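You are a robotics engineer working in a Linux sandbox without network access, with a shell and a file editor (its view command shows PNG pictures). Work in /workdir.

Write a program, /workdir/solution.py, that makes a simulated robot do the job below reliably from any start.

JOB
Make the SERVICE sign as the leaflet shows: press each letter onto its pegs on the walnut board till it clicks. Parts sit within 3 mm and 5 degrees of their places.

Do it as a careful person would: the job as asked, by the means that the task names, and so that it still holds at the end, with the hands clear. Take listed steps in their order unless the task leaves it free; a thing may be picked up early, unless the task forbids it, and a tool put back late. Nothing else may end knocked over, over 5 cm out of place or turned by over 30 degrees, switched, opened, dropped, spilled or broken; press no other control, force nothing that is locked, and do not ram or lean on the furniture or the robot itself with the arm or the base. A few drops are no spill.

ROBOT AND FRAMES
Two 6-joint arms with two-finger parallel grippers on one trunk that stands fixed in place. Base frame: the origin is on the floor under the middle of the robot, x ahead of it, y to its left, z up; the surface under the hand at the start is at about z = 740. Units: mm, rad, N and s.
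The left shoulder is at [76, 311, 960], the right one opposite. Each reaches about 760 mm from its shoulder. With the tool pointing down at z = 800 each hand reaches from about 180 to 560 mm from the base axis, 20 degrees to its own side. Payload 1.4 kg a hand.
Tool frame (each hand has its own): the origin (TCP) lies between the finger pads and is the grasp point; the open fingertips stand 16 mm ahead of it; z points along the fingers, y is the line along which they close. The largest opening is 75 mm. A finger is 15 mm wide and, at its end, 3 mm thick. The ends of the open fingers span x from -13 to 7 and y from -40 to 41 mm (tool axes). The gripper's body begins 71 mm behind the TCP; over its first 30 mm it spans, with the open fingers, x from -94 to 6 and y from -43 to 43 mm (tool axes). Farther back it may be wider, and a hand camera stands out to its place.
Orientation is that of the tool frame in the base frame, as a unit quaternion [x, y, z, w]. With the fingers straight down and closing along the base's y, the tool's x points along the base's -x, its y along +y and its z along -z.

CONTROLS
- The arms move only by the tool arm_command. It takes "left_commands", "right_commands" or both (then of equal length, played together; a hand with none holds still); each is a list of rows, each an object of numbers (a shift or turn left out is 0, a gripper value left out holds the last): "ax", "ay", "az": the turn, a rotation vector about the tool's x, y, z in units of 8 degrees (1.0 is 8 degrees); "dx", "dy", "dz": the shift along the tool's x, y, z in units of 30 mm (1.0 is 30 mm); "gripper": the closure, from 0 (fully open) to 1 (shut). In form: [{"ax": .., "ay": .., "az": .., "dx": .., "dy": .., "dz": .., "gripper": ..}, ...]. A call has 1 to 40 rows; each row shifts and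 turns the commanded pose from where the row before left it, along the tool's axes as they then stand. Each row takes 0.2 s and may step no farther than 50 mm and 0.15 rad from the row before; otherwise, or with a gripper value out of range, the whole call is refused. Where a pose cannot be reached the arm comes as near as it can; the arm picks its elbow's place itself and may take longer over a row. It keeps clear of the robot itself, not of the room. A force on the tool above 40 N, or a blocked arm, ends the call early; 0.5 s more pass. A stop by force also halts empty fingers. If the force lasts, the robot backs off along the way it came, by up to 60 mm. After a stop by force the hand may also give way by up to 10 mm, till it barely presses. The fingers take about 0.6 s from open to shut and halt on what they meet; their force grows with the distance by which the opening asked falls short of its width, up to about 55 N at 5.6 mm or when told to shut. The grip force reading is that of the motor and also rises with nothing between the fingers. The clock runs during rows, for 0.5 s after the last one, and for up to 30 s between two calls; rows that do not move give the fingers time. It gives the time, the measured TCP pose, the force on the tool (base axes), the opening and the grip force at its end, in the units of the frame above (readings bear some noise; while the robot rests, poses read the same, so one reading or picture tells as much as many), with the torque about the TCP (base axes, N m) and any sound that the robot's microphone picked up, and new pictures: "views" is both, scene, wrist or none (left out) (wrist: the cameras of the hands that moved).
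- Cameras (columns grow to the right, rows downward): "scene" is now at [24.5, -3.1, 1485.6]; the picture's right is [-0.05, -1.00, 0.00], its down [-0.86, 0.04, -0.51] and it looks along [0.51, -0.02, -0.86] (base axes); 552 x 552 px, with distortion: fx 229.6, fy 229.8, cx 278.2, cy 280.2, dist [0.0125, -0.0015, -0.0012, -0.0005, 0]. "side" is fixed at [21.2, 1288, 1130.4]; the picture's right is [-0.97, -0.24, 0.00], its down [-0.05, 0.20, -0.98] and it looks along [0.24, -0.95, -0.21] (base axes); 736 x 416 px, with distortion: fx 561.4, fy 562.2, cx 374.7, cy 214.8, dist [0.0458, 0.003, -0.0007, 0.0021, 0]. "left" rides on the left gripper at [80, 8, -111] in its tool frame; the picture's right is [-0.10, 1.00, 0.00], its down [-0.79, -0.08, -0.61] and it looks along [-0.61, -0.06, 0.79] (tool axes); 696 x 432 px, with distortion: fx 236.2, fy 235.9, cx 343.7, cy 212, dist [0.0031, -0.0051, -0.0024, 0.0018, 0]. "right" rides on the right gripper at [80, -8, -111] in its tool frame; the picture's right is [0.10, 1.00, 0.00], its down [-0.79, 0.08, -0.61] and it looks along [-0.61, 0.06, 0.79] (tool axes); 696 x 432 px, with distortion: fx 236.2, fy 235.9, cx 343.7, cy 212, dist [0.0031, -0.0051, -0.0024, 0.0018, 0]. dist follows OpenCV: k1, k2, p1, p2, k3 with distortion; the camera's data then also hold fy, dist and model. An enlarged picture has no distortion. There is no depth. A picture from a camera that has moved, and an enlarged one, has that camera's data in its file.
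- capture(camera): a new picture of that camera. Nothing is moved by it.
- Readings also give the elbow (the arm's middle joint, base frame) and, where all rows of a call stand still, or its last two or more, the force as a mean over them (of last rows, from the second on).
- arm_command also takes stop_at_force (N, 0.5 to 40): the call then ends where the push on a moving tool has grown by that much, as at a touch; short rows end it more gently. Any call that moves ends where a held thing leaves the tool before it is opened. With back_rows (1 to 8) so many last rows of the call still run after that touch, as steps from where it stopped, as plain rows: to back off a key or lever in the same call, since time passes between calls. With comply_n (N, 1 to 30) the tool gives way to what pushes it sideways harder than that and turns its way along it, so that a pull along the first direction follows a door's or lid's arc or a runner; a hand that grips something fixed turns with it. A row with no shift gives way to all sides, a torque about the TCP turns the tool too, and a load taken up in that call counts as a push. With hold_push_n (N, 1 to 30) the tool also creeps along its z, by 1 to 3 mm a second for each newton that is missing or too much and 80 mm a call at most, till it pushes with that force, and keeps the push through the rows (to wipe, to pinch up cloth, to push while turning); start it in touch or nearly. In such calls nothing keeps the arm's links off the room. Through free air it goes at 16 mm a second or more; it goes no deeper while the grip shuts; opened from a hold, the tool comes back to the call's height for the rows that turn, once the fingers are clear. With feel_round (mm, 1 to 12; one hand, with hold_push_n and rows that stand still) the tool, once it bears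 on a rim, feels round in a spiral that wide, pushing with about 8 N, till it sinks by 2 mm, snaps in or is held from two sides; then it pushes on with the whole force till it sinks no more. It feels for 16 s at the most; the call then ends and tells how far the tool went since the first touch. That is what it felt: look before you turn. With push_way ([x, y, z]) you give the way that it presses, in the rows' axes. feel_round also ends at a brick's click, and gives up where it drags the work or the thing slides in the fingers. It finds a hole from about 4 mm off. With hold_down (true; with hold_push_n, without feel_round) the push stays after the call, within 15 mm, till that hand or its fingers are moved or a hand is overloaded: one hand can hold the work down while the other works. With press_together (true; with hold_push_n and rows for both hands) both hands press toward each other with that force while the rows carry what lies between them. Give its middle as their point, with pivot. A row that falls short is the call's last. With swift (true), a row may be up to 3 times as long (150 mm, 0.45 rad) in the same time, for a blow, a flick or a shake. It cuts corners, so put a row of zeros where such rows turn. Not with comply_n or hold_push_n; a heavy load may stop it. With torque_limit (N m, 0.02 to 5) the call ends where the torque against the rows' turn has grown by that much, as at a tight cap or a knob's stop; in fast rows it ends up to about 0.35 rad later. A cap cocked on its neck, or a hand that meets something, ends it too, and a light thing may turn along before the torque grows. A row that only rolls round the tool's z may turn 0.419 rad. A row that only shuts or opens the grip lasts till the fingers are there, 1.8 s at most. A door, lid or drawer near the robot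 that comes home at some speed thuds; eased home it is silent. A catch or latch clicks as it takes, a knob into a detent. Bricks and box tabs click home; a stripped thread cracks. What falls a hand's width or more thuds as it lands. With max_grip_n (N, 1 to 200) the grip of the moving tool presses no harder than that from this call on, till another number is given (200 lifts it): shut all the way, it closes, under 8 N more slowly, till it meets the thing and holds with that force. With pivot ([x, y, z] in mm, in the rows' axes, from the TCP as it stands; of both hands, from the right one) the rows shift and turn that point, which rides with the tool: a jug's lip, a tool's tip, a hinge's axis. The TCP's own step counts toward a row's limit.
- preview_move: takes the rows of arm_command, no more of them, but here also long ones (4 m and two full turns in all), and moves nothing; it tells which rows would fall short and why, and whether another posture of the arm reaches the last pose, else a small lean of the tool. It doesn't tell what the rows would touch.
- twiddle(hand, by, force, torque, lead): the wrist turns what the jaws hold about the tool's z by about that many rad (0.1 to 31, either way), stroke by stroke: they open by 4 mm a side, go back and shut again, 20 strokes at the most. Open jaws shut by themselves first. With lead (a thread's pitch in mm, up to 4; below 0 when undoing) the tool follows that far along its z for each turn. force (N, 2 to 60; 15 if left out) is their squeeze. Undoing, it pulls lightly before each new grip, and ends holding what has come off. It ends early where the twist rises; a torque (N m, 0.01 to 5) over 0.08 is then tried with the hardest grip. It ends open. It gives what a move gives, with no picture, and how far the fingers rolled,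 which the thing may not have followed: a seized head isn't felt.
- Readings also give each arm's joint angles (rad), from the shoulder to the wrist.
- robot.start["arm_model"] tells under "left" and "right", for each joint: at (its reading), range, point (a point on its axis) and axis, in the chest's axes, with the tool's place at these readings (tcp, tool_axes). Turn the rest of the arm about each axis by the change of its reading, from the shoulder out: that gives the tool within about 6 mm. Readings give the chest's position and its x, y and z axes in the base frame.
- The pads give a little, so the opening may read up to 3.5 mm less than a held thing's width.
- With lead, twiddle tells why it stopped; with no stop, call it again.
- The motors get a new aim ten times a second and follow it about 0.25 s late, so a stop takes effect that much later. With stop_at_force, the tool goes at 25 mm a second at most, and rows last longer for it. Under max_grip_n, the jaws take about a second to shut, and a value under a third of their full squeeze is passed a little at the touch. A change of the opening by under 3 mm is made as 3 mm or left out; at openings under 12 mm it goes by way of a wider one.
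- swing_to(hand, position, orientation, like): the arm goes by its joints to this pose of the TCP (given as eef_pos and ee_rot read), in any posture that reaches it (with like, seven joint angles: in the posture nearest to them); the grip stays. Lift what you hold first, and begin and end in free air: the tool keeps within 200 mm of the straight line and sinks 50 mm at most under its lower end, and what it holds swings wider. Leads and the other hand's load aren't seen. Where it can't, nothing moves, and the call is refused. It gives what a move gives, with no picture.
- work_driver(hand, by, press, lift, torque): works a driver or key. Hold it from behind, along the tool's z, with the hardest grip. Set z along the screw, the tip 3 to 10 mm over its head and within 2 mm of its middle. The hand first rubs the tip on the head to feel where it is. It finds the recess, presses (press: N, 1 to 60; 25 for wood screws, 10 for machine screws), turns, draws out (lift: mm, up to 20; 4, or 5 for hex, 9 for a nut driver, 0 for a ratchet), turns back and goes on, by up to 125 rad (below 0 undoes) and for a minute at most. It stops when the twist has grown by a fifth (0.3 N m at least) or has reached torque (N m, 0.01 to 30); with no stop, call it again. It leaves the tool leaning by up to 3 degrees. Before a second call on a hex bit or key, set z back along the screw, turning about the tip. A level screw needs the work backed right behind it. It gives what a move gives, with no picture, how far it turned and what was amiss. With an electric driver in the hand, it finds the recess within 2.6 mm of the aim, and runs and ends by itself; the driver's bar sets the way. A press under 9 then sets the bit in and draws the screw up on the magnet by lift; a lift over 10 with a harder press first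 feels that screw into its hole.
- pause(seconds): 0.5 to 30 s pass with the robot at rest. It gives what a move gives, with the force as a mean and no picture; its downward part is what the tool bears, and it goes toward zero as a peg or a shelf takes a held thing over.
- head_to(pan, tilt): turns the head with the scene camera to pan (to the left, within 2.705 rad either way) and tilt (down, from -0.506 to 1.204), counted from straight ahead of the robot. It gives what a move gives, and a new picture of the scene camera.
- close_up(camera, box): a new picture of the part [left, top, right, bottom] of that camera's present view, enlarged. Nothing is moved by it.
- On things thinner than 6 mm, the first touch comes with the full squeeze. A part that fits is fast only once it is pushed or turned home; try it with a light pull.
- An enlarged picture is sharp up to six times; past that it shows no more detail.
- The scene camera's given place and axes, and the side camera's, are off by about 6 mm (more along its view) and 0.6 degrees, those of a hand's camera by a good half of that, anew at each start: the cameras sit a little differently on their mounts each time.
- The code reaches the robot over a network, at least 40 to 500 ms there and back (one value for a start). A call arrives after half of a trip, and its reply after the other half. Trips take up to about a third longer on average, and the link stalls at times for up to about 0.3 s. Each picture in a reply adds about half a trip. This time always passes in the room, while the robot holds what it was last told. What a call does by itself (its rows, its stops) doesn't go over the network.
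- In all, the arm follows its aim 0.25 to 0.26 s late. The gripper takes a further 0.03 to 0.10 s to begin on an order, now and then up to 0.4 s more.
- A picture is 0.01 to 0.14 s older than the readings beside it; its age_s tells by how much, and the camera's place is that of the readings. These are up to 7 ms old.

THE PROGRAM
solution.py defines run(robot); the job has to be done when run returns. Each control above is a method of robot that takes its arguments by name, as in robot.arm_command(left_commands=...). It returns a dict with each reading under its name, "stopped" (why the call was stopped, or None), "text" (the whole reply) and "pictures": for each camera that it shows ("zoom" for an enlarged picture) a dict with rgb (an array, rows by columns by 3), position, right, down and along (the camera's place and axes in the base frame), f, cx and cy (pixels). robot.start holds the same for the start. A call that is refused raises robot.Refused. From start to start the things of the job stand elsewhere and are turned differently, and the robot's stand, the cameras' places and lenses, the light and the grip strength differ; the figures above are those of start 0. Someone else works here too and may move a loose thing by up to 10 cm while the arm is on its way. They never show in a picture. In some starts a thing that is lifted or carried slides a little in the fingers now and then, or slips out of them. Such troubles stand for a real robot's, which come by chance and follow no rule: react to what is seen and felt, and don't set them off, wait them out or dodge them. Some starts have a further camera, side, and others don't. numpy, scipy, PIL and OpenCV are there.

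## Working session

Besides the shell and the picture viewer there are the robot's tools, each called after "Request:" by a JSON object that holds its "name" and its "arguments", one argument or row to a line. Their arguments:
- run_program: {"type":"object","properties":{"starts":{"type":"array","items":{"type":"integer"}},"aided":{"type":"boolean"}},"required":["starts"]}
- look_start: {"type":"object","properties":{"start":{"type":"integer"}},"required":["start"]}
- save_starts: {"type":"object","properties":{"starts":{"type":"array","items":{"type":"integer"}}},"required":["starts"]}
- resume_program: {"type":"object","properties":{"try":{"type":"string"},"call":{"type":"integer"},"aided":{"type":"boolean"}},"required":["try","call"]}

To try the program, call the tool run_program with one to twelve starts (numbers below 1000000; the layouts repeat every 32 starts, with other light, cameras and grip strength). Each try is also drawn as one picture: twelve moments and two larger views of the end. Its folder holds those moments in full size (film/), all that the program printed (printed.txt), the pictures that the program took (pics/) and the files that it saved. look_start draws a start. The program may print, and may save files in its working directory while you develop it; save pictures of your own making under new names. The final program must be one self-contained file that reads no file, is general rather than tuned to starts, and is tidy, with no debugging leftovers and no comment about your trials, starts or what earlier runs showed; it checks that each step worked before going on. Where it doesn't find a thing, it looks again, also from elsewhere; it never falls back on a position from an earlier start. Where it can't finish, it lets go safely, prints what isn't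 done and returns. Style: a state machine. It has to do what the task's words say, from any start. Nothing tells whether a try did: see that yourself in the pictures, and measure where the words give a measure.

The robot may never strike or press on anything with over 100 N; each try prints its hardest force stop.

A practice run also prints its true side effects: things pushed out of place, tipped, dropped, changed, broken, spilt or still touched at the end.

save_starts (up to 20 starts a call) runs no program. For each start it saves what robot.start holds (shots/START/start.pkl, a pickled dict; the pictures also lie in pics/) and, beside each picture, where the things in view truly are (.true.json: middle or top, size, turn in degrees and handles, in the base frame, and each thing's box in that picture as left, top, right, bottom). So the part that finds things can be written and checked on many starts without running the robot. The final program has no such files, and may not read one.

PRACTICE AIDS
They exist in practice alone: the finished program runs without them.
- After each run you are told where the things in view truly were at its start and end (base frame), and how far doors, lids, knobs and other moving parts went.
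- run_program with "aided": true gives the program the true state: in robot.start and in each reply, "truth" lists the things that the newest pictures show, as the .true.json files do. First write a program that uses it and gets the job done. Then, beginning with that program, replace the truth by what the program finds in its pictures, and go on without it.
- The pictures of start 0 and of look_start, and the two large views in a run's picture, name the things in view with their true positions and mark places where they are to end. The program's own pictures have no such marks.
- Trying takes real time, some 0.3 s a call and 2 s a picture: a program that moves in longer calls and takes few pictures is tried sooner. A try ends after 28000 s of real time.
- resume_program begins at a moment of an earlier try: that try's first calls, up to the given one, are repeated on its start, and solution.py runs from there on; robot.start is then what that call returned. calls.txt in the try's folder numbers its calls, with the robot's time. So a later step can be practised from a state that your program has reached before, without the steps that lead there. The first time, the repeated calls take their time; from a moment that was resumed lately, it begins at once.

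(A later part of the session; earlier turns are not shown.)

```bash
cd /workdir; cat src/p4* src/p5*
```

```text
# ---------------------------------------------------------------- measuring in pictures

class View:
    """One picture with its camera."""

    def __init__(self, picture):
        self.rgb = np.asarray(picture['rgb'], np.float32)
        self.size = np.array(self.rgb.shape[1::-1])
        self.focal = np.array([picture['f'], picture.get('fy', picture['f'])])
        self.centre = np.array([picture['cx'], picture['cy']])
        self.lens = picture.get('dist', np.zeros(5))
        axes = np.array([picture['right'], picture['down'], picture['along']]).T
        self.pose = pose(Rotation.from_matrix(axes).as_matrix(), picture['position'])
        red, green, blue = cv2.GaussianBlur(self.rgb, (0, 0), 0.6).transpose(2, 0, 1)
        grey = self.rgb @ np.float32([0.5, 0.35, 0.15])
        self.channels = np.dstack([0.2 * np.sqrt(grey + 4), 2 * np.log((red + 6) / (green + 6)),
                                   (green - 1.2 * blue) / 60, -np.log(grey + 20)])
        self.hidden = np.zeros(grey.shape, np.float32)

    @cached_property
    def paleness(self):
        """From -1 to 1, how far each pixel has a letter's colour: redder than the mat, less red than the board."""
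        redness = cv2.GaussianBlur(self.channels[..., WALNUT], (0, 0), 1.0)
        mat = np.median(redness[redness < np.percentile(redness, 5) + 0.15])
        mat = mat if mat < -0.12 else -0.25
        return np.clip((0.25 - np.abs(redness - mat - 0.4)) / 0.07, -1, 1)

    def pixels(self, points):
        """Pixels of points that are given in the camera's frame."""
        x, y = np.moveaxis(points[..., :2] / np.maximum(points[..., 2:], 1), -1, 0)
        k1, k2, p1, p2, k3 = self.lens
        r = np.minimum(x * x + y * y, 4)
        gain = 1 + r * (k1 + r * (k2 + r * k3))
        bent = [x * gain + 2 * p1 * x * y + p2 * (r + 2 * x * x), y * gain + p1 * (r + 2 * y * y) + 2 * p2 * x * y]
        return np.stack(bent, -1) * self.focal + self.centre

    def margin(self, pixels):
        return np.minimum(pixels, self.size - 1 - pixels).min(-1)

    def sample(self, image, pixels):
        flat = np.float32(pixels).reshape(len(pixels), -1, 2)
        values = cv2.remap(image, flat, None, cv2.INTER_LINEAR, borderMode=cv2.BORDER_REPLICATE)
        return values.reshape(pixels.shape[:-1] + image.shape[2:])

    def hide(self, corners):
        """Ignore from now on what lies behind this convex body, given in the camera's frame."""
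        hull = cv2.convexHull(np.int32(self.pixels(corners)))
        cv2.fillConvexPoly(self.hidden, hull, 1)
        cv2.polylines(self.hidden, [hull], True, 1, 7)

    def without(self, letters):
        """A copy of the view in which these letters are ignored."""
        view = copy(self)
        view.hidden = self.hidden.copy()
        for letter in letters:
            view.hide(apply(inverse(self.pose) @ letter.frame, letter.shape.corners))
        return view

    def shows(self, pixels):
        return (self.margin(pixels) > 4) & (self.sample(self.hidden, pixels) < 0.5)

    def box(self, points, border):
        """The part of the picture that holds these points, for a close-up; None if they are out of view."""
        pixels = self.pixels(points)
        low, high = np.maximum(pixels.min(0) - border, 0), np.minimum(pixels.max(0) + border, self.size)
        return [int(v) for v in (*low, *high)] if (high - low).min() > 20 else None

    def project(self, frame, edges):
        """Pixels of the edge points of a thing at this frame, and their outward directions in the picture."""
        pixels = self.pixels(apply(frame, edges.points))
        along = unit(self.pixels(apply(frame, edges.points + 0.2 * edges.tangents)) - pixels)
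        across = along[:, ::-1] * (1, -1)
        outward = self.pixels(apply(frame, edges.points + 0.2 * edges.normals)) - pixels
        return pixels, across * np.sign((outward * across).sum(1, keepdims=True))

    def profiles(self, pixels, across, steps):
        """The channels at these steps across edges."""
        return self.sample(self.channels, pixels[..., None, :] + across[..., None, :] * steps[:, None])

    def seek(self, frame, edges, reach):
        """For each edge point: how many pixels outward the edge lies, and how strong it is (0 if not seen)."""
        pixels, across = self.project(frame, edges)
        along = across[:, ::-1] * (1, -1)
        steps = np.arange(-np.ceil(reach) - 3, np.ceil(reach) + 3.1, 0.5)
        profile = np.mean([self.profiles(pixels + k * along, across, steps) for k in (-1.2, 0, 1.2)], 0)
        fall = edges.falls(-2 * gaussian_filter1d(profile, 1.6, axis=1, order=1))
        rows = np.arange(len(fall))
        peak = 6 + np.argmax((fall * (1 - 0.3 * (steps / (reach + 1)) ** 2))[:, 6:-6], 1)
        before, top, after = (fall[rows, peak + k] for k in (-1, 0, 1))
        found = steps[peak] + 0.25 * np.clip((before - after) / np.minimum(before - 2 * top + after, -1e-9), -2, 2)
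        sound = (np.abs(found) < reach + 0.5) & (top > 0.015)
        return pixels, across, found, top * sound


@dataclass
class Fit:
    frame: np.ndarray
    information: np.ndarray
    share: float


def slide(view, frame, edges, steps, blur, count=1):
    """Of these small steps of the thing, those few that put most of its edges on edges in the picture."""
    edges = edges[view.shows(view.pixels(apply(frame, edges.points)))]
    if len(edges.points) < 12:
        return [frame]
    edges = edges[::1 + len(edges.points) // 150]
    pivot = shift(*edges.points.mean(0))
    frames = frame @ pivot @ pose(Rotation.from_rotvec(steps[:, 3:]).as_matrix(), steps[:, :3]) @ inverse(pivot)
    width = blur * view.focal[0] / np.maximum(apply(frame, edges.points)[:, 2], 50)
    across = view.project(frame, edges)[1] * np.maximum(width, 1)[:, None]
    scores = []
    for some in np.array_split(frames, 1 + len(frames) // 4000):
        pixels = view.pixels(apply(some, edges.points)).swapaxes(0, 1)
        sides = view.profiles(pixels, across[:, None], np.array([-1.0, 1.0]))
        falls = edges.falls(sides[..., 0, :] - sides[..., 1, :])
        scores.extend((np.clip(falls, -0.25, 0.5) * view.shows(pixels)).mean(0))
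    scores, best = np.array(scores), []
    for _ in range(count):
        best.append(scores.argmax())
        scores[np.linalg.norm((steps - steps[best[-1]]) * (1, 1, 1, 30, 30, 30), axis=1) < 2 * blur] = -1
    return frames[best]


def grid_steps(x=None, y=None, z=None, roll=None, pitch=None, yaw=None):
    """All combinations of steps; each range is given as (largest, spacing)."""
    axes = [np.arange(-r[0], r[0] + r[1] / 2, r[1]) if r else [0.0] for r in (x, y, z, roll, pitch, yaw)]
    return np.stack(np.meshgrid(*axes), -1).reshape(-1, 6)


def fit(view, frame, model, spread, reach=3.0, expected=None):
    """Refine the frame of a thing in the camera's frame by its edges.

    model gives the edges that show from an eye point; spread is how far the frame may plausibly be
    from the expected one, along and about its own axes; reach is how far off its edges may be, in mm.
    """
    expected = frame if expected is None else expected
    prior = np.diag(np.asarray(spread, float) ** -2)
    probes = np.diag([0.01] * 3 + [1e-4] * 3)
    information, share = np.zeros((6, 6)), 0.0
    for narrowing in (1, 0.6, 0.3, 0, 0):
        edges = model(inverse(frame)[:3, 3])
        edges = edges[view.shows(view.pixels(apply(frame, edges.points)))]
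        if len(edges.points) < 12:
            return Fit(frame, np.zeros((6, 6)), 0.0)
        scale = view.focal[0] / np.median(apply(frame, edges.points)[:, 2])
        grain = max(0.35, 0.13 * scale)
        span = max(4 * grain, narrowing * reach * scale)
        pixels, across, found, strength = view.seek(frame, edges, span)
        slopes = np.stack([((view.pixels(apply(nudge(frame, p), edges.points)) - pixels) * across).sum(1) / p.sum()
                           for p in probes], 1)
        trust = np.minimum(strength / 0.08, 1) ** 2 / grain ** 2 / max(1, len(found) / 30)
        pull, step = offset(frame, expected), np.zeros(6)
        for tolerance in np.linspace(span, max(0.2 * span, 2.5 * grain), 6):
            weights = trust / (1 + ((found - slopes @ step) / tolerance) ** 2) ** 2
            information = slopes.T @ (slopes * weights[:, None])
            step = np.linalg.solve(information + prior, slopes.T @ (weights * found) + prior @ pull)
        frame = nudge(frame, step)
        share = np.mean((strength > 0) & (np.abs(found - slopes @ step) < 2 * grain))
    return Fit(frame, information, share)


# ---------------------------------------------------------------- finding things

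AREA = (150, -720), (1000, 720)  # corners of the part of the room that is mapped
LYING, TUMBLED = (8, 8, 1.5, 0.01, 0.01, 0.2), (10, 10, 10, 0.3, 0.3, 0.3)  # how far off a guess at a letter may be


def seat(index):
    """Frame of a letter that is home, in the board's frame."""
    return shift(PLACES[index][1], 0, SEAT_HEIGHT)


def peg_edges(pegs, eye):
    """Points on the outlines of the pegs' bright caps as seen from the eye."""
    feet = np.c_[pegs, np.zeros(len(pegs))]
    ray = unit(feet + (0, 0, PEG_HEIGHT) - eye)[:, None]
    side = unit(np.cross(ray, UP))
    angles = radians(np.arange(15, 360, 30))[:, None]
    normals = np.cos(angles) * side + np.sin(angles) * np.cross(side, ray)
    rings = unit(normals * (1, 1, 0))[:, :, None] * PEG_RINGS[:, :1] + PEG_RINGS[:, 1:] * UP
    outermost = (rings * normals[:, :, None]).sum(-1).argmax(-1)
    points = np.take_along_axis(rings, outermost[..., None, None], 2)[:, :, 0] + feet[:, None]
    return Edges.of(*(part.reshape(-1, 3) for part in (points, np.cross(normals, ray), normals)), BRASS)


def board_model(filled):
    """The edges of the board, of the letters at the filled places and of the pegs at the others."""
    x, y = BOARD_HALF[:2]
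    points, tangents, normals = edge_samples(np.array([(-x, -y), (x, -y), (x, y), (-x, y)]), 4.0)
    rim = Edges.of(points, tangents, normals, WALNUT)[np.abs(points[:, 1]) > 28]
    pegs = np.array([peg for i, place in enumerate(PLACES) if i not in filled for peg in place[2]])

    def model(eye):
        facing = (unit(eye - rim.points) * rim.normals).sum(1)
        wall = rim[facing > 0.15]
        parts = [rim[facing < -0.02], Edges.of(wall.points, wall.tangents, wall.normals, BRIGHT)]
        edges = Edges.join(parts + [peg_edges(pegs, eye)] if len(pegs) else parts)
        for i in filled:
            back, shape = inverse(seat(i)), SHAPES[WORD[i]]
            edges = edges[~shape.hides(apply(back, edges.points), apply(back, eye[None])[0])]
        return Edges.join([edges] + [SHAPES[WORD[i]].rim.moved(seat(i)) for i in filled])
    return model


class Chart:
    """Pictures laid flat on a level plane: rows run along the base's y, columns along its x."""
    CELL = 2.0

    def __init__(self, views, low, high, height):
        self.low, self.height, self.views = np.array(low, float), height, views
        self.points = lattice(*(np.arange(a, b, self.CELL) for a, b in zip(low, high))) + (0, 0, height)
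        self.channels = np.zeros(self.points.shape[:2] + (4,), np.float32)
        self.source = np.zeros(self.points.shape[:2], int)
        best = np.zeros(self.points.shape[:2])
        for index, view in enumerate(views):
            local = apply(inverse(view.pose), self.points)
            pixels = view.pixels(local)
            quality = np.minimum(view.margin(pixels), 60) * view.focal[0] * (local[..., 2] > 20) * view.shows(pixels)
            better = quality > best
            self.channels[better] = view.sample(view.channels, pixels)[better]
            self.source[better], best[better] = index, quality[better]
        self.seen = best > 0

    def view_at(self, point):
        return self.views[self.source[self.cell(point)]]

    def cell(self, point):
        """Row and column of a point."""
        index = np.rint((np.asarray(point)[..., :2] - self.low) / self.CELL).astype(int)
        return tuple(np.moveaxis(np.clip(index[..., ::-1], 0, np.array(self.seen.shape) - 1), -1, 0))

    def patches(self, mask):
        """The base-frame points of each connected patch of a mask, largest first."""
        count, labels, stats, _ = cv2.connectedComponentsWithStats(np.uint8(mask & self.seen))
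        order = 1 + np.argsort(-stats[1:, cv2.CC_STAT_AREA])
        return [self.points[labels == i][:, :2] for i in order[:8]]

    def strokes(self):
        """How much each cell stands out as part of something bright and narrow, from 0 to 1."""
        light = -self.channels[..., DARK]
        light = np.where(self.seen, light, np.median(light[self.seen]))
        ground = cv2.morphologyEx(cv2.medianBlur(light, 5), cv2.MORPH_OPEN, disc(22 / self.CELL))
        return np.clip((light - cv2.blur(ground, (15, 15)) - 0.25) / 0.7, 0, 1) * self.seen

    def blobs(self):
        """The middles of the things that have a letter's colour and about its size, the plainest first."""
        pale = np.zeros(self.seen.shape, np.float32)
        for index, view in enumerate(self.views):
            mine = self.seen & (self.source == index)
            pale[mine] = view.sample(view.paleness, view.pixels(apply(inverse(view.pose), self.points)))[mine] > 0
        near, far = (cv2.GaussianBlur(pale, (0, 0), width / self.CELL) for width in (18, 50))
        peaks = (near == cv2.dilate(near, disc(12))) & (near - far > 0.08)
        return self.points[peaks][np.argsort((2 * far - near)[peaks])]


def disc(radius):
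    return cv2.getStructuringElement(cv2.MORPH_ELLIPSE, (2 * int(radius) + 1,) * 2)


def standardised(rows):
    return unit(rows - rows.mean(-1, keepdims=True))


class Stencils:
    """Every shape at every turn, to be laid over a chart."""
    HALF, PLAY = 25, 10

    def __init__(self):
        steps = np.arange(-self.HALF, self.HALF + 1) * Chart.CELL
        grid = lattice(steps, steps)
        self.inside = np.linalg.norm(grid, axis=-1) <= steps[-1]
        self.points = grid[self.inside]
        self.kinds, self.yaws = list(SHAPES), radians(np.arange(0, 360, 6))
        turned = grid @ about(2, self.yaws)[:, None]
        masks = [[cv2.GaussianBlur(np.float32(m), (0, 0), 0.8)[self.inside] for m in SHAPES[kind].covers(turned)]
                 for kind in self.kinds]
        self.masks = standardised(np.array(masks))

    def match(self, strokes, row, column):
        """Near this cell, the best (score, kind, yaw, row, column) of each kind, best first."""
        size = self.HALF + self.PLAY
        patch = cv2.getRectSubPix(strokes, (2 * size + 1,) * 2, (float(column), float(row)))
        windows = np.lib.stride_tricks.sliding_window_view(patch, self.inside.shape)[..., self.inside]
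        scores = self.masks @ standardised(windows.reshape(-1, len(self.points))).T
        found = []
        for kind, table in zip(self.kinds, scores):
            yaw, i, j = np.unravel_index(table.argmax(), (len(self.yaws),) + windows.shape[:2])
            found.append((table.max(), kind, self.yaws[yaw], row + i - self.PLAY, column + j - self.PLAY))
        return sorted(found, reverse=True)

    def likeness(self, view, frame, kind):
        """Correlation of the picture with the shape's face at this frame in the camera's frame."""
        pixels = view.pixels(apply(frame, self.points))
        shown = view.shows(pixels)
        light = view.sample(view.channels, pixels)[shown, BRIGHT]
        face = SHAPES[kind].covers(self.points)[shown]
        if face.sum() < 40:
            return 0.0
        top = np.median(light[face])
        return standardised(np.clip(light, 0.75 * top, top)) @ standardised(face * 1.0)


STENCILS = Stencils()


@dataclass(eq=False)
class Letter:
    kind: str
    frame: np.ndarray
    face_down: bool = False

    @property
    def shape(self):
        return SHAPES[self.kind]

    @property
    def name(self):
        return self.kind[-1]

    @property
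    def turned(self):
        return self.face_down or self.kind != self.name

    @property
    def tilted(self):
        return tilt_of(self.frame) > 0.3

    @property
    def middle(self):
        return self.frame[:3, 3]

    @property
    def box(self):
        return self.frame @ shift(z=-self.shape.half[2]), self.shape.half

    @property
    def centre(self):
        return self.box[0][:3, 3]


def find_letters(chart):
    """The letters that lie flat in a chart's plane, in the base frame."""
    strokes = np.float32(chart.strokes())
    density = cv2.GaussianBlur(strokes, (0, 0), 16 / chart.CELL)
    peaks = (density == cv2.dilate(density, disc(8))) & (density > 0.08)
    found = []
    for row, column in np.argwhere(peaks):
        guesses = STENCILS.match(strokes, row, column)
        for score, kind, yaw, i, j in guesses[:3]:
            if score < max(0.62, guesses[0][0] - 0.12):
                break
            point = np.r_[chart.low + chart.CELL * np.array([j, i]), chart.height]
            view = chart.view_at(point)
            ray = point - view.pose[:3, 3]
            point = point + ray / ray[2] * (SHAPES[kind].thickness - 19)
            guess = inverse(view.pose) @ pose(about(2, yaw), point)
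            result = fit(view, guess, SHAPES[kind].edges, LYING, 4.0)
            likeness = STENCILS.likeness(view, result.frame, kind)
            if result.share > 0.6 and likeness > 0.7:
                found.append((likeness + 0.3 * result.share, Letter(kind, view.pose @ result.frame)))
    letters = []
    for score, letter in sorted(found, key=lambda pair: -pair[0]):
        if all(np.linalg.norm((letter.middle - other.middle)[:2]) > 32 for other in letters):
            letters.append(letter)
    return letters


def paleness_of(view, frame, shape):
    """How far a letter at this frame in the camera's frame has its colour all over; 0 if it is not in full view."""
    pixels = view.pixels(apply(frame, shape.solid))[:, None]
    shown = view.shows(pixels)
    return view.sample(view.paleness, pixels)[shown].mean() if shown.mean() > 0.6 else 0.0


def silhouettes(view, point, kinds, known):
    """For each way of leaning, the (score, kind, frame) with which a letter near this point of the camera's
    frame covers most of what has its colour. What the known letters account for is left out."""
    half, play, size = 19, 12, 3.0
    middle, cell = view.pixels(point), size * view.focal[0] / point[2]
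    steps = np.arange(-half - play, half + play + 1) * cell
    pixels = middle + lattice(steps, steps)[..., :2]
    pale = view.sample(cv2.GaussianBlur(view.paleness, (0, 0), cell / 3), pixels) * view.shows(pixels)
    pale = np.minimum(pale, view.without(known).shows(pixels))
    windows = np.lib.stride_tricks.sliding_window_view(pale, (2 * half + 1,) * 2).reshape((2 * play + 1) ** 2, -1)
    shifts = size * lattice(*[np.arange(-play, play + 1.0)] * 2).reshape(-1, 3)
    spins = about(2, radians(np.arange(0, 360, 10)))
    for kind, tilt in product(kinds, np.linspace(0, np.pi / 2, 8)):
        for way in np.linspace(0, 2 * np.pi, 1 + int(26 * np.sin(tilt)), endpoint=False):
            turns = view.pose[:3, :3].T @ about(2, way) @ about(0, tilt) @ spins
            frames = pose(turns, point) @ shift(z=SHAPES[kind].half[2])
            cells = np.rint((view.pixels(apply(frames, SHAPES[kind].solid)) - middle) / cell).astype(int)
            masks = np.zeros((len(spins), windows.shape[1]), np.float32)
            np.put_along_axis(masks, (np.clip(cells, -half, half) + half) @ (1, 2 * half + 1), 1, 1)
            scores = masks @ windows.T
            spin, place = np.unravel_index(scores.argmax(), scores.shape)
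            yield scores.max(), kind, shift(*shifts[place]) @ frames[spin]


def find_tumbled(view, point, name, known):
    """A letter of this name that lies any way up near this point among the known ones; None if there is none."""
    point, found = apply(inverse(view.pose), point[None])[0], []
    if view.margin(view.pixels(point)) < 0:
        return None
    guesses = silhouettes(view, point, [kind for kind in SHAPES if kind[-1] == name], known)
    for _, kind, frame in sorted(guesses, key=lambda guess: -guess[0])[:20]:
        for reach in (5.0, 3.0):
            result = fit(view, frame, SHAPES[kind].outline, TUMBLED, reach)
            frame = result.frame
        letter = Letter(kind, view.pose @ frame)
        resting = TABLE_Z - 20 < apply(letter.frame, letter.shape.solid)[:, 2].min() < BOARD_Z + 35
        apart = all(np.linalg.norm(letter.centre - other.centre) > 16 for other in known)
        if result.share > 0.74 and resting and apart and paleness_of(view, frame, letter.shape) > 0.8:
            found.append((result.share - 0.1 * tilt_of(letter.frame), letter))
    note('tumbled', name, sorted((round(s, 2) for s, _ in found), reverse=True)[:3])
    return max(found, key=lambda pair: pair[0])[1] if found else None


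def find_board(chart):
    """Rough frame of the board: the reddish oblong of its size. None if there is none."""
    redness = cv2.medianBlur(chart.channels[..., WALNUT].copy(), 5)
    mask = np.uint8(redness > np.median(redness[chart.seen]) + 0.45)
    mask = cv2.morphologyEx(cv2.morphologyEx(mask, cv2.MORPH_CLOSE, disc(6)), cv2.MORPH_OPEN, disc(14))
    for patch in chart.patches(mask > 0):
        middle, sizes, angle = cv2.minAreaRect(np.float32(patch))
        if abs(max(sizes) - 2 * BOARD_HALF[0]) < 80 and abs(min(sizes) - 2 * BOARD_HALF[1]) < 40:
            yaw = radians(angle + 90 * (sizes[1] > sizes[0])) % np.pi - np.pi
            return pose(about(2, yaw), (*middle, BOARD_Z))
    return None


def find_leaflet(chart):
    """The box round the leaflet, which leans back from its foot on the table. None if there is none."""
    light = -chart.channels[..., DARK]
    mask = np.uint8(light > np.median(light[chart.seen]) + 0.4)
    mask = cv2.morphologyEx(cv2.morphologyEx(mask, cv2.MORPH_CLOSE, disc(1)), cv2.MORPH_OPEN, disc(2))
    for patch in chart.patches(mask > 0):
        columns = np.unique(patch[:, 1])
        foot = np.array([(patch[patch[:, 1] == y, 0].min(), y) for y in columns])
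        best = np.zeros(len(foot), bool)
        for slope in np.linspace(-0.6, 0.6, 121):
            depth = foot[:, 0] - slope * foot[:, 1]
            on_line = np.abs(depth - np.sort(depth)[len(depth) // 3]) < 4
            best = on_line if on_line.sum() > best.sum() else best
        if best.sum() > 100 and abs(np.ptp(foot[best, 1]) - 2 * LEAFLET_HALF[1]) < 110:
            slope, depth = np.polyfit(foot[best, 1], foot[best, 0], 1)
            y = (foot[best, 1].min() + foot[best, 1].max()) / 2
            frame = pose(about(2, -np.arctan(slope)) @ about(1, LEAFLET_LEAN), (depth + slope * y, y, TABLE_Z))
            if np.ptp(patch[:, 0]) > 60 and frame[0, 3] > 450:
                return frame @ shift(LEAFLET_HALF[0] - 6, 0, LEAFLET_HALF[2]), LEAFLET_HALF + (0, 15, 10)
    return None


def find_spots(chart, letters):
    """Points of the table's plane that have only bare table top, or one of these letters, around them."""
    colour = cv2.blur(chart.channels, (3, 3))
    middle = np.abs(chart.points[..., 1]) < 400
    usual = np.median(colour[middle & chart.seen], 0)
    alike = (np.abs(colour - usual)[..., [WALNUT, DARK]] < (0.2, 0.5)).all(-1) & chart.seen
    bare = cv2.morphologyEx(np.uint8(alike), cv2.MORPH_CLOSE, disc(2))
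    for letter in letters:
        cv2.circle(bare, [int(v) for v in chart.cell(letter.middle)[::-1]], int(66 / chart.CELL), 1, -1)
    grid = lattice(np.arange(250, 660, 30.0), np.arange(-570, 571, 30.0)).reshape(-1, 3) + TABLE_Z * UP
    return grid[cv2.distanceTransform(bare, cv2.DIST_L2, 5)[chart.cell(grid)] * chart.CELL > 60]


def shows_holes(view, frame, name):
    """Whether a letter's side at this frame in the camera's frame has two dark holes where its pegs would go."""
    _, middle, pegs = PLACES[WORD.index(name)]
    holes = np.unique([(x - middle, y * mirror, 0) for x, y in pegs for mirror in (1, -1)], axis=0)
    ring = np.c_[arc((0, 0), 1, 0, 330, 11), np.zeros(12)]
    spots = holes[SHAPES[name].covers(holes), None] + np.vstack([ring, 5.2 * ring])
    light = view.sample(view.rgb, view.pixels(apply(frame, spots))).sum(-1)
    shades = np.median(light[:, :12], 1) / np.median(light[:, 12:], 1)
    note('holes', name, shades)
    return np.sort(shades)[:2].mean() < 0.85


def lies_face_down(view, letter):
    """Whether the side that the letter's frame is on is its back, as told by its outline or else by its holes."""
    if letter.name in 'SR' or letter.kind == 'lying I':
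        return letter.kind.startswith('back')
    seen = inverse(view.pose) @ letter.frame
    from_behind = inverse(seen)[2, 3] < -letter.shape.half[2]
    return shows_holes(view, seen @ shift(z=-letter.shape.thickness * from_behind), letter.name) != from_behind


def track_letter(view, frame, model, steps, spread):
    """Fit of a letter that should be near this frame in the camera's frame."""
    guesses = slide(view, frame, model(inverse(frame)[:3, 3]), steps, 2.0, 6)
    fits = [fit(view, guess, model, spread, 3.0, frame) for guess in guesses]
    return max(fits, key=lambda one: one.share - 0.01 * np.sum((offset(frame, one.frame) / spread) ** 2))


def track_board(view, frame, filled, slack):
    """Fit of the board that should be within slack (mm) of this frame in the camera's frame."""
    model, spread = board_model(filled), np.r_[[slack] * 3, [slack / 300] * 3]
    edges = model(inverse(frame)[:3, 3])
    steps = grid_steps((slack, slack / 6), (slack, slack / 8), (slack / 2, slack / 2), yaw=(slack / 160, slack / 1000))
    guess = slide(view, frame, edges, steps, 1.5 + slack / 8)[0]
    if slack > 10:
        guess = fit(view, guess, lambda eye: edges[edges.channels != BRASS], spread, slack / 3).frame
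        guess = slide(view, guess, edges, grid_steps((slack, 1.0), (4, 2)), 1.5)[0]
    return fit(view, guess, model, spread, 3.0)


def measure_board(views):
    """The board's frame from the head camera's pictures, and the error of that camera's pose that it reveals."""
    rough = find_board(Chart(views, *AREA, BOARD_Z))
    if rough is None:
        raise Setback('the board is not seen')
    view = views[2]
    result = track_board(view, inverse(view.pose) @ rough, (), 24)
    note('head board', result.share)
    if result.share < 0.5:
        raise Setback('the board is not seen clearly')
    upright = view.pose.copy()
    upright[:3, :3] = level(view.pose @ result.frame, 0)[:3, :3] @ result.frame[:3, :3].T
    ray = (upright @ result.frame)[:3, 3] - upright[:3, 3]
    upright[:3, 3] += ray * (BOARD_Z - upright[2, 3] - ray[2]) / ray[2]
    return level(upright @ result.frame, BOARD_Z), inverse(view.pose) @ upright


def find_again(view, letter, slack):
    """The kind and the fit of a letter that should lie within slack (mm) of its frame; None if it does not."""
    if letter.tilted:
        guess, steps = inverse(view.pose) @ letter.frame, grid_steps(*[(8, 2)] * 3)
        result = track_letter(view, guess, letter.shape.outline, steps, (8, 8, 8, 0.1, 0.1, 0.1))
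        note('tilted letter', letter.kind, round(result.share, 2), paleness_of(view, result.frame, letter.shape), offset(guess, result.frame) * DEG)
        seen = result.share > 0.68 and paleness_of(view, result.frame, letter.shape) > 0.8
        return (letter.kind, result) if seen else None
    flat = grid_steps((slack, 2), (slack, 2), (slack / 3, slack / 3), yaw=(0.15, 0.05)), 0.04
    tilted = grid_steps((slack, 3), (slack, 3), (12, 6), (0.36, 0.18), (0.36, 0.18), (0.12, 0.12)), 0.2
    found = []
    for steps, tilt in (flat, tilted):
        for kind in ('I', 'lying I') if letter.name == 'I' else [letter.kind]:
            guess = inverse(view.pose) @ letter.frame @ shift(z=SHAPES[kind].thickness - letter.shape.thickness)
            result = track_letter(view, guess, SHAPES[kind].edges, steps, (20, 20, slack / 3, tilt, tilt, 0.3))
            likeness = STENCILS.likeness(view, result.frame, kind)
            note('letter', kind, round(result.share, 2), round(likeness, 2), offset(guess, result.frame) * DEG)
            near = np.all(np.abs(offset(guess, result.frame)[:3]) < (slack + 12, slack + 12, 24))
            if result.share > 0.72 and likeness > 0.6 and near:
                found.append((result.share + likeness, kind, result))
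        found.sort(key=lambda one: -one[0])
        if found and found[0][0] > 1.6:
            break
    return found[0][1:] if found else None
```

```bash
cd /workdir; cat src/p6*
```

```text
# ---------------------------------------------------------------- the arms

OPEN, EMPTY = 75.0, 8.0  # fingers that shut to less than EMPTY hold nothing
FINGER_EDGE = np.array([(-21.8, 0, -3), (-5.3, 0, 16.1), (6, 0, 16), (6, 2.7, 16), (6, 7.5, -11), (6, 11.2, -20)])
FINGER_PROFILE = np.array([(6, 3, 16), (-5.3, 3, 16), (6, 5, 4), (-16, 5, 4), (6, 8, -10), (-27, 8, -10),
                           (6, 13, -25), (-34, 13, -25)])  # x, thickness, z


def finger_corners(opening):
    """Corner points of each of the two fingers, in the tool's frame."""
    one = np.vstack([FINGER_PROFILE * (1, 0, 1), FINGER_PROFILE]) + (0, opening / 2, 0)
    return one, one * (1, -1, 1)


def finger_edges():
    """The outline of the open fingers as their hand camera sees it."""
    corners = FINGER_EDGE + (0, OPEN / 2, 0)
    normals = [(0, -1, 0), (0, -1, 0), (0, 0, 1), (0, 1, 0), (0, 1, 0)]
    parts = []
    for a, b, normal, count in zip(corners, corners[1:], normals, (10, 5, 3, 10, 8)):
        points = a + np.outer((np.arange(count) + 1) / (count + 1), b - a)
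        for mirror in ((1, 1, 1), (1, -1, 1)):
            tangents, outward = (np.tile(v * np.array(mirror), (count, 1)) for v in (unit(b - a), normal))
            parts.append(Edges.of(points * mirror, tangents, outward, DARK))
    return Edges.join(parts)


def eased(count):
    """Shares of a way in so many steps, starting and ending slowly."""
    t = np.arange(1, count + 1) / count
    return t - 0.7 * np.sin(2 * np.pi * t) / (2 * np.pi)


class Arm:
    """One arm with its camera, and a running estimate of how its readings differ from the truth.

    The estimate holds six joint zeros, a step of the arm's base and a step of the tool that is
    valid near the latest look only. All poses that go in and out are true ones, except for
    `reading` and `aim`.
    """
    STIFFNESS = np.array([75e3, 75e3, 70e3, 13e3, 13e3, 13e3])  # N mm per rad
    LOCAL = np.r_[[1.5] * 3, radians([0.4] * 3)]
    SPREAD = np.r_[radians([1.2, 1.5, 1.5, 2, 2, 3]), 8, 8, 5, radians([0.4] * 3), LOCAL]

    def __init__(self, robot, side, sounds):
        """sounds is the set that takes in what the microphone picks up."""
        self.robot, self.side, self.reply = robot, side, robot.start
        self.kin = Kinematics(robot.start, side)
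        self.aim, self.sounds = self.reading, sounds
        self.adrift = False  # whether the aim is known only roughly, as after a stop
        self.held = None  # the frame of the letter in the fingers, in the tool's frame
        self.lens = View(robot.start['pictures'][side] if side in robot.start['pictures']
                         else robot.capture(camera=side)['pictures'][side])
        self.mount = inverse(self.reading) @ self.lens.pose
        self.errors, self.covariance = np.zeros(18), np.diag(self.SPREAD ** 2)
        self.looked_at = self.kin.joints(self.reading)[0]
        self.home = pose(about(2, 1.3 * SIDES[side]) @ DOWN, self.kin.base + (60, 220 * SIDES[side], 40))

    # -- readings

    @property
    def reading(self):
        rotation = Rotation.from_quat(self.reply[self.side + '_ee_rot']).as_matrix()
        return pose(rotation, self.reply[self.side + '_eef_pos'])

    @property
    def opening(self):
        return self.reply[self.side + '_opening']

    @property
    def force(self):
        return np.array(self.reply[self.side + '_contact_force'])

    @property
    def tool(self):
        return self.tool_at(self.kin.joints(self.reading)[0], self.errors)

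    def stand(self, errors):
        return nudge(shift(*self.kin.base), errors[6:12]) @ shift(*-self.kin.base)

    def tool_at(self, q, errors):
        return nudge(self.stand(errors) @ self.kin.forward(q + errors[:6]), errors[12:])

    def joints_for(self, tools):
        """Joint readings at true poses, and the least room left to a limit there, roughly in mm."""
        local = inverse(nudge(np.eye(4), self.errors[12:]))
        q, stretch = self.kin.joints(inverse(self.stand(self.errors)) @ tools @ local)
        q = q - self.errors[:6]
        room = np.minimum(q - self.kin.limits[:, 0], self.kin.limits[:, 1] - q).min(-1)
        return q, np.minimum(np.minimum(stretch, 120 * (q[..., 2] - self.kin.crook - 0.15)), 150 * room)

    def reading_for(self, tools):
        return self.kin.forward(self.joints_for(tools)[0])

    # -- looking

    def picture(self, points=None, border=14):
        """A picture of the hand camera, enlarged to these base-frame points, with the fingers masked."""
        camera = self.tool @ self.mount
        box = None if points is None else self.lens.box(apply(inverse(camera), points), border)
        if box is None:
            view = View(self.robot.capture(camera=self.side)['pictures'][self.side])
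        else:
            view = View(self.robot.close_up(camera=self.side, box=box)['pictures']['zoom'])
        view.pose = camera
        for finger in finger_corners(self.opening):
            view.hide(apply(inverse(self.mount), finger))
        return view

    def find_fingers(self):
        """Measure where the camera sits on the hand, from the outline of the open fingers."""
        edges, nominal = finger_edges(), inverse(self.mount)
        box = self.lens.box(apply(nominal, edges.points), 26)
        view = View(self.robot.close_up(camera=self.side, box=box)['pictures']['zoom'])
        guess = slide(view, nominal, edges, grid_steps((9, 1), (8, 1), (9, 3)), 1.0)[0]
        result = fit(view, guess, lambda eye: edges, np.r_[2.5, 2.5, 3.5, radians([0.25] * 3)], 2.0, nominal)
        if result.share > 0.7:
            self.mount = inverse(result.frame)
        return result.share > 0.7

    def learn(self, result, believed, spread):
        """Take in a fit of a thing that is believed to be at a frame within a spread; returns its best frame."""
        q = self.kin.joints(self.reading)[0]
        keep = np.r_[np.ones(12), np.full(6, 0.98 * np.exp(-np.linalg.norm(q - self.looked_at) / 1.5))]
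        self.looked_at, start = q, self.errors * keep
        covariance = self.covariance * np.outer(keep, keep) + np.diag((1 - keep ** 2) * self.SPREAD ** 2)
        doubt = np.diag(np.asarray(spread, float) ** 2)
        noise = doubt + np.linalg.inv(result.information + np.diag([1e-3] * 3 + [10.0] * 3))

        def miss(errors):
            return offset(believed, self.tool_at(q, errors) @ self.mount @ result.frame)

        errors = start
        for _ in range(3):
            now = miss(errors)
            slopes = np.stack([(miss(errors + probe) - now) / 1e-5 for probe in 1e-5 * np.eye(18)], 1)
            gain = covariance @ slopes.T @ np.linalg.inv(slopes @ covariance @ slopes.T + noise)
            errors = start - gain @ (now + slopes @ (start - errors))
        self.errors, self.covariance = errors, (np.eye(18) - gain @ slopes) @ covariance
        return nudge(believed, doubt @ np.linalg.solve(noise, miss(errors)))

    # -- moving

    def follow(self, aims, opening=None, lag=60):
        """Send the arm through these aims, one row each. It has to end within lag (mm) of the last."""
        rows = []
        for before, aim in zip([self.aim, *aims], aims):
            step = offset(before, aim)
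            values = np.r_[step[:3] / 30, np.degrees(step[3:]) / 8]
            rows.append(dict(zip(('dx', 'dy', 'dz', 'ax', 'ay', 'az'), values.tolist())))
        if opening is not None:
            rows[0]['gripper'] = float(np.clip(1 - opening / OPEN, 0, 1))
        for first in range(0, len(rows), 40):
            self.reply = self.robot.arm_command(**{self.side + '_commands': rows[first:first + 40]})
            self.aim = aims[min(first + 40, len(rows)) - 1]
            self.sounds.update(sound for sound in ('snap', 'pop') if sound in str(self.reply.get('heard')))
            short = 'out of reach' in self.reply['text'] or distance(self.aim, self.reading)[0] > lag
            trouble = self.reply['stopped'] or short and 'it fell short'
            if trouble:
                self.aim, self.adrift = self.reading, True
            if self.held is not None and self.opening < EMPTY:
                self.held, trouble = None, 'the letter slipped out'
            if trouble:
                raise Setback(f'{self.side} arm: {trouble}')

    def line_to(self, aim, stride=25.0):
        step = offset(self.aim, aim)
        count = np.ceil(1.7 * max(np.linalg.norm(step[:3]) / stride, np.linalg.norm(step[3:]) / 0.13, 0.01))
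        return [nudge(self.aim, share * step) for share in eased(int(count))]

    def corrected(self, target, gain=1.0):
        """The aim, changed by as much as the tool is off this target."""
        return nudge(self.aim, gain * offset(self.reading, self.reading_for(target)))

    def move(self, target, opening=None, stride=25.0):
        self.follow(self.line_to(self.corrected(target), stride), opening)

    def settle(self, target, tolerance, tries=4):
        """Work the tool onto a target against the joints' friction, which is strongest up and down."""
        for _ in range(tries):
            apart = np.linalg.norm((self.tool - target)[:3, 3] * (1, 1, 0.4))
            if apart < tolerance and distance(self.tool, target)[1] < tolerance / 60:
                break
            self.follow(self.line_to(self.corrected(target, 0.85), 8))

    def sink(self, target, near, patience=3, stride=3.0, way=UP):
        """Lower the tool onto a target in short steps that keep it right over it and bear only lightly on
        what it meets. Ends near the target or where the tool sinks no more; returns the height that is left."""
        deepest = min((self.aim - self.reading)[2, 3], 0) - 25
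        height = lowest = (self.tool - target)[2, 3]
        stalls = 0
        while height > near and stalls < patience:
            resting = self.force[2] > 2.5 or (self.aim - self.reading)[2, 3] < deepest
            lower = raised(target, max(height - stride * (not resting), 0), way)
            self.follow(self.line_to(self.corrected(lower, 0.9), 4))
            height = (self.tool - target)[2, 3]
            stalls = 0 if height < lowest - 1 else stalls + (resting or self.force[2] > 1.6)
            lowest = min(lowest, height)
            note('   sink', (self.tool - target)[:3, 3], self.force)
        return height

    def grip(self, opening):
        self.follow([self.aim] * 2, opening)

    def wait(self, seconds):
        self.follow([self.aim] * int(seconds / 0.2))

    def anchor(self):
        """In free air, set the aim to a known pose again."""
        aim, self.adrift = self.reading, False
        self.reply = self.robot.swing_to(hand=self.side, position=aim[:3, 3].tolist(),
                                         orientation=Rotation.from_matrix(aim[:3, :3]).as_quat().tolist(),
                                         like=list(self.reply[self.side + '_joint angles']))
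        self.aim = self.reading if self.reply['stopped'] else aim

    def give(self, q, point):
        """How far each joint's aim has to lie beyond it per newton that a point of the tool pushes down."""
        heights = apply(self.kin.forward(q + 1e-5 * np.eye(7, 6)), point[None])[:, 0, 2]
        return (heights[6] - heights[:6]) / 1e-5 / self.STIFFNESS

    def press(self, point):
        """Push straight down with a point of the tool, harder and harder till something snaps or the arm
        gives way, and ease off. Returns whether the push got to its full force."""
        rest, load, touch = self.kin.joints(self.aim)[0], 0.0, self.reading
        give = self.give(self.kin.joints(self.reading)[0], point)
        while 'snap' not in self.sounds and self.force[2] < 30 and load < 44:
            if distance(touch, self.reading)[0] > (9 if self.force[2] > 25 else 13):
                break
            more = np.clip(28 - self.force[2], 2, 12 if load < 12 else 4)
            self.follow(self.kin.forward(rest + np.outer(load + more * eased(3), give)), lag=200)
            load += more
            note('   press', round(load, 1), self.tool[:3, 3], self.force)
        firm = self.force[2] > 25
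        self.follow(self.kin.forward(rest + np.outer(load * (1 - eased(8)), give)))
        return firm
```

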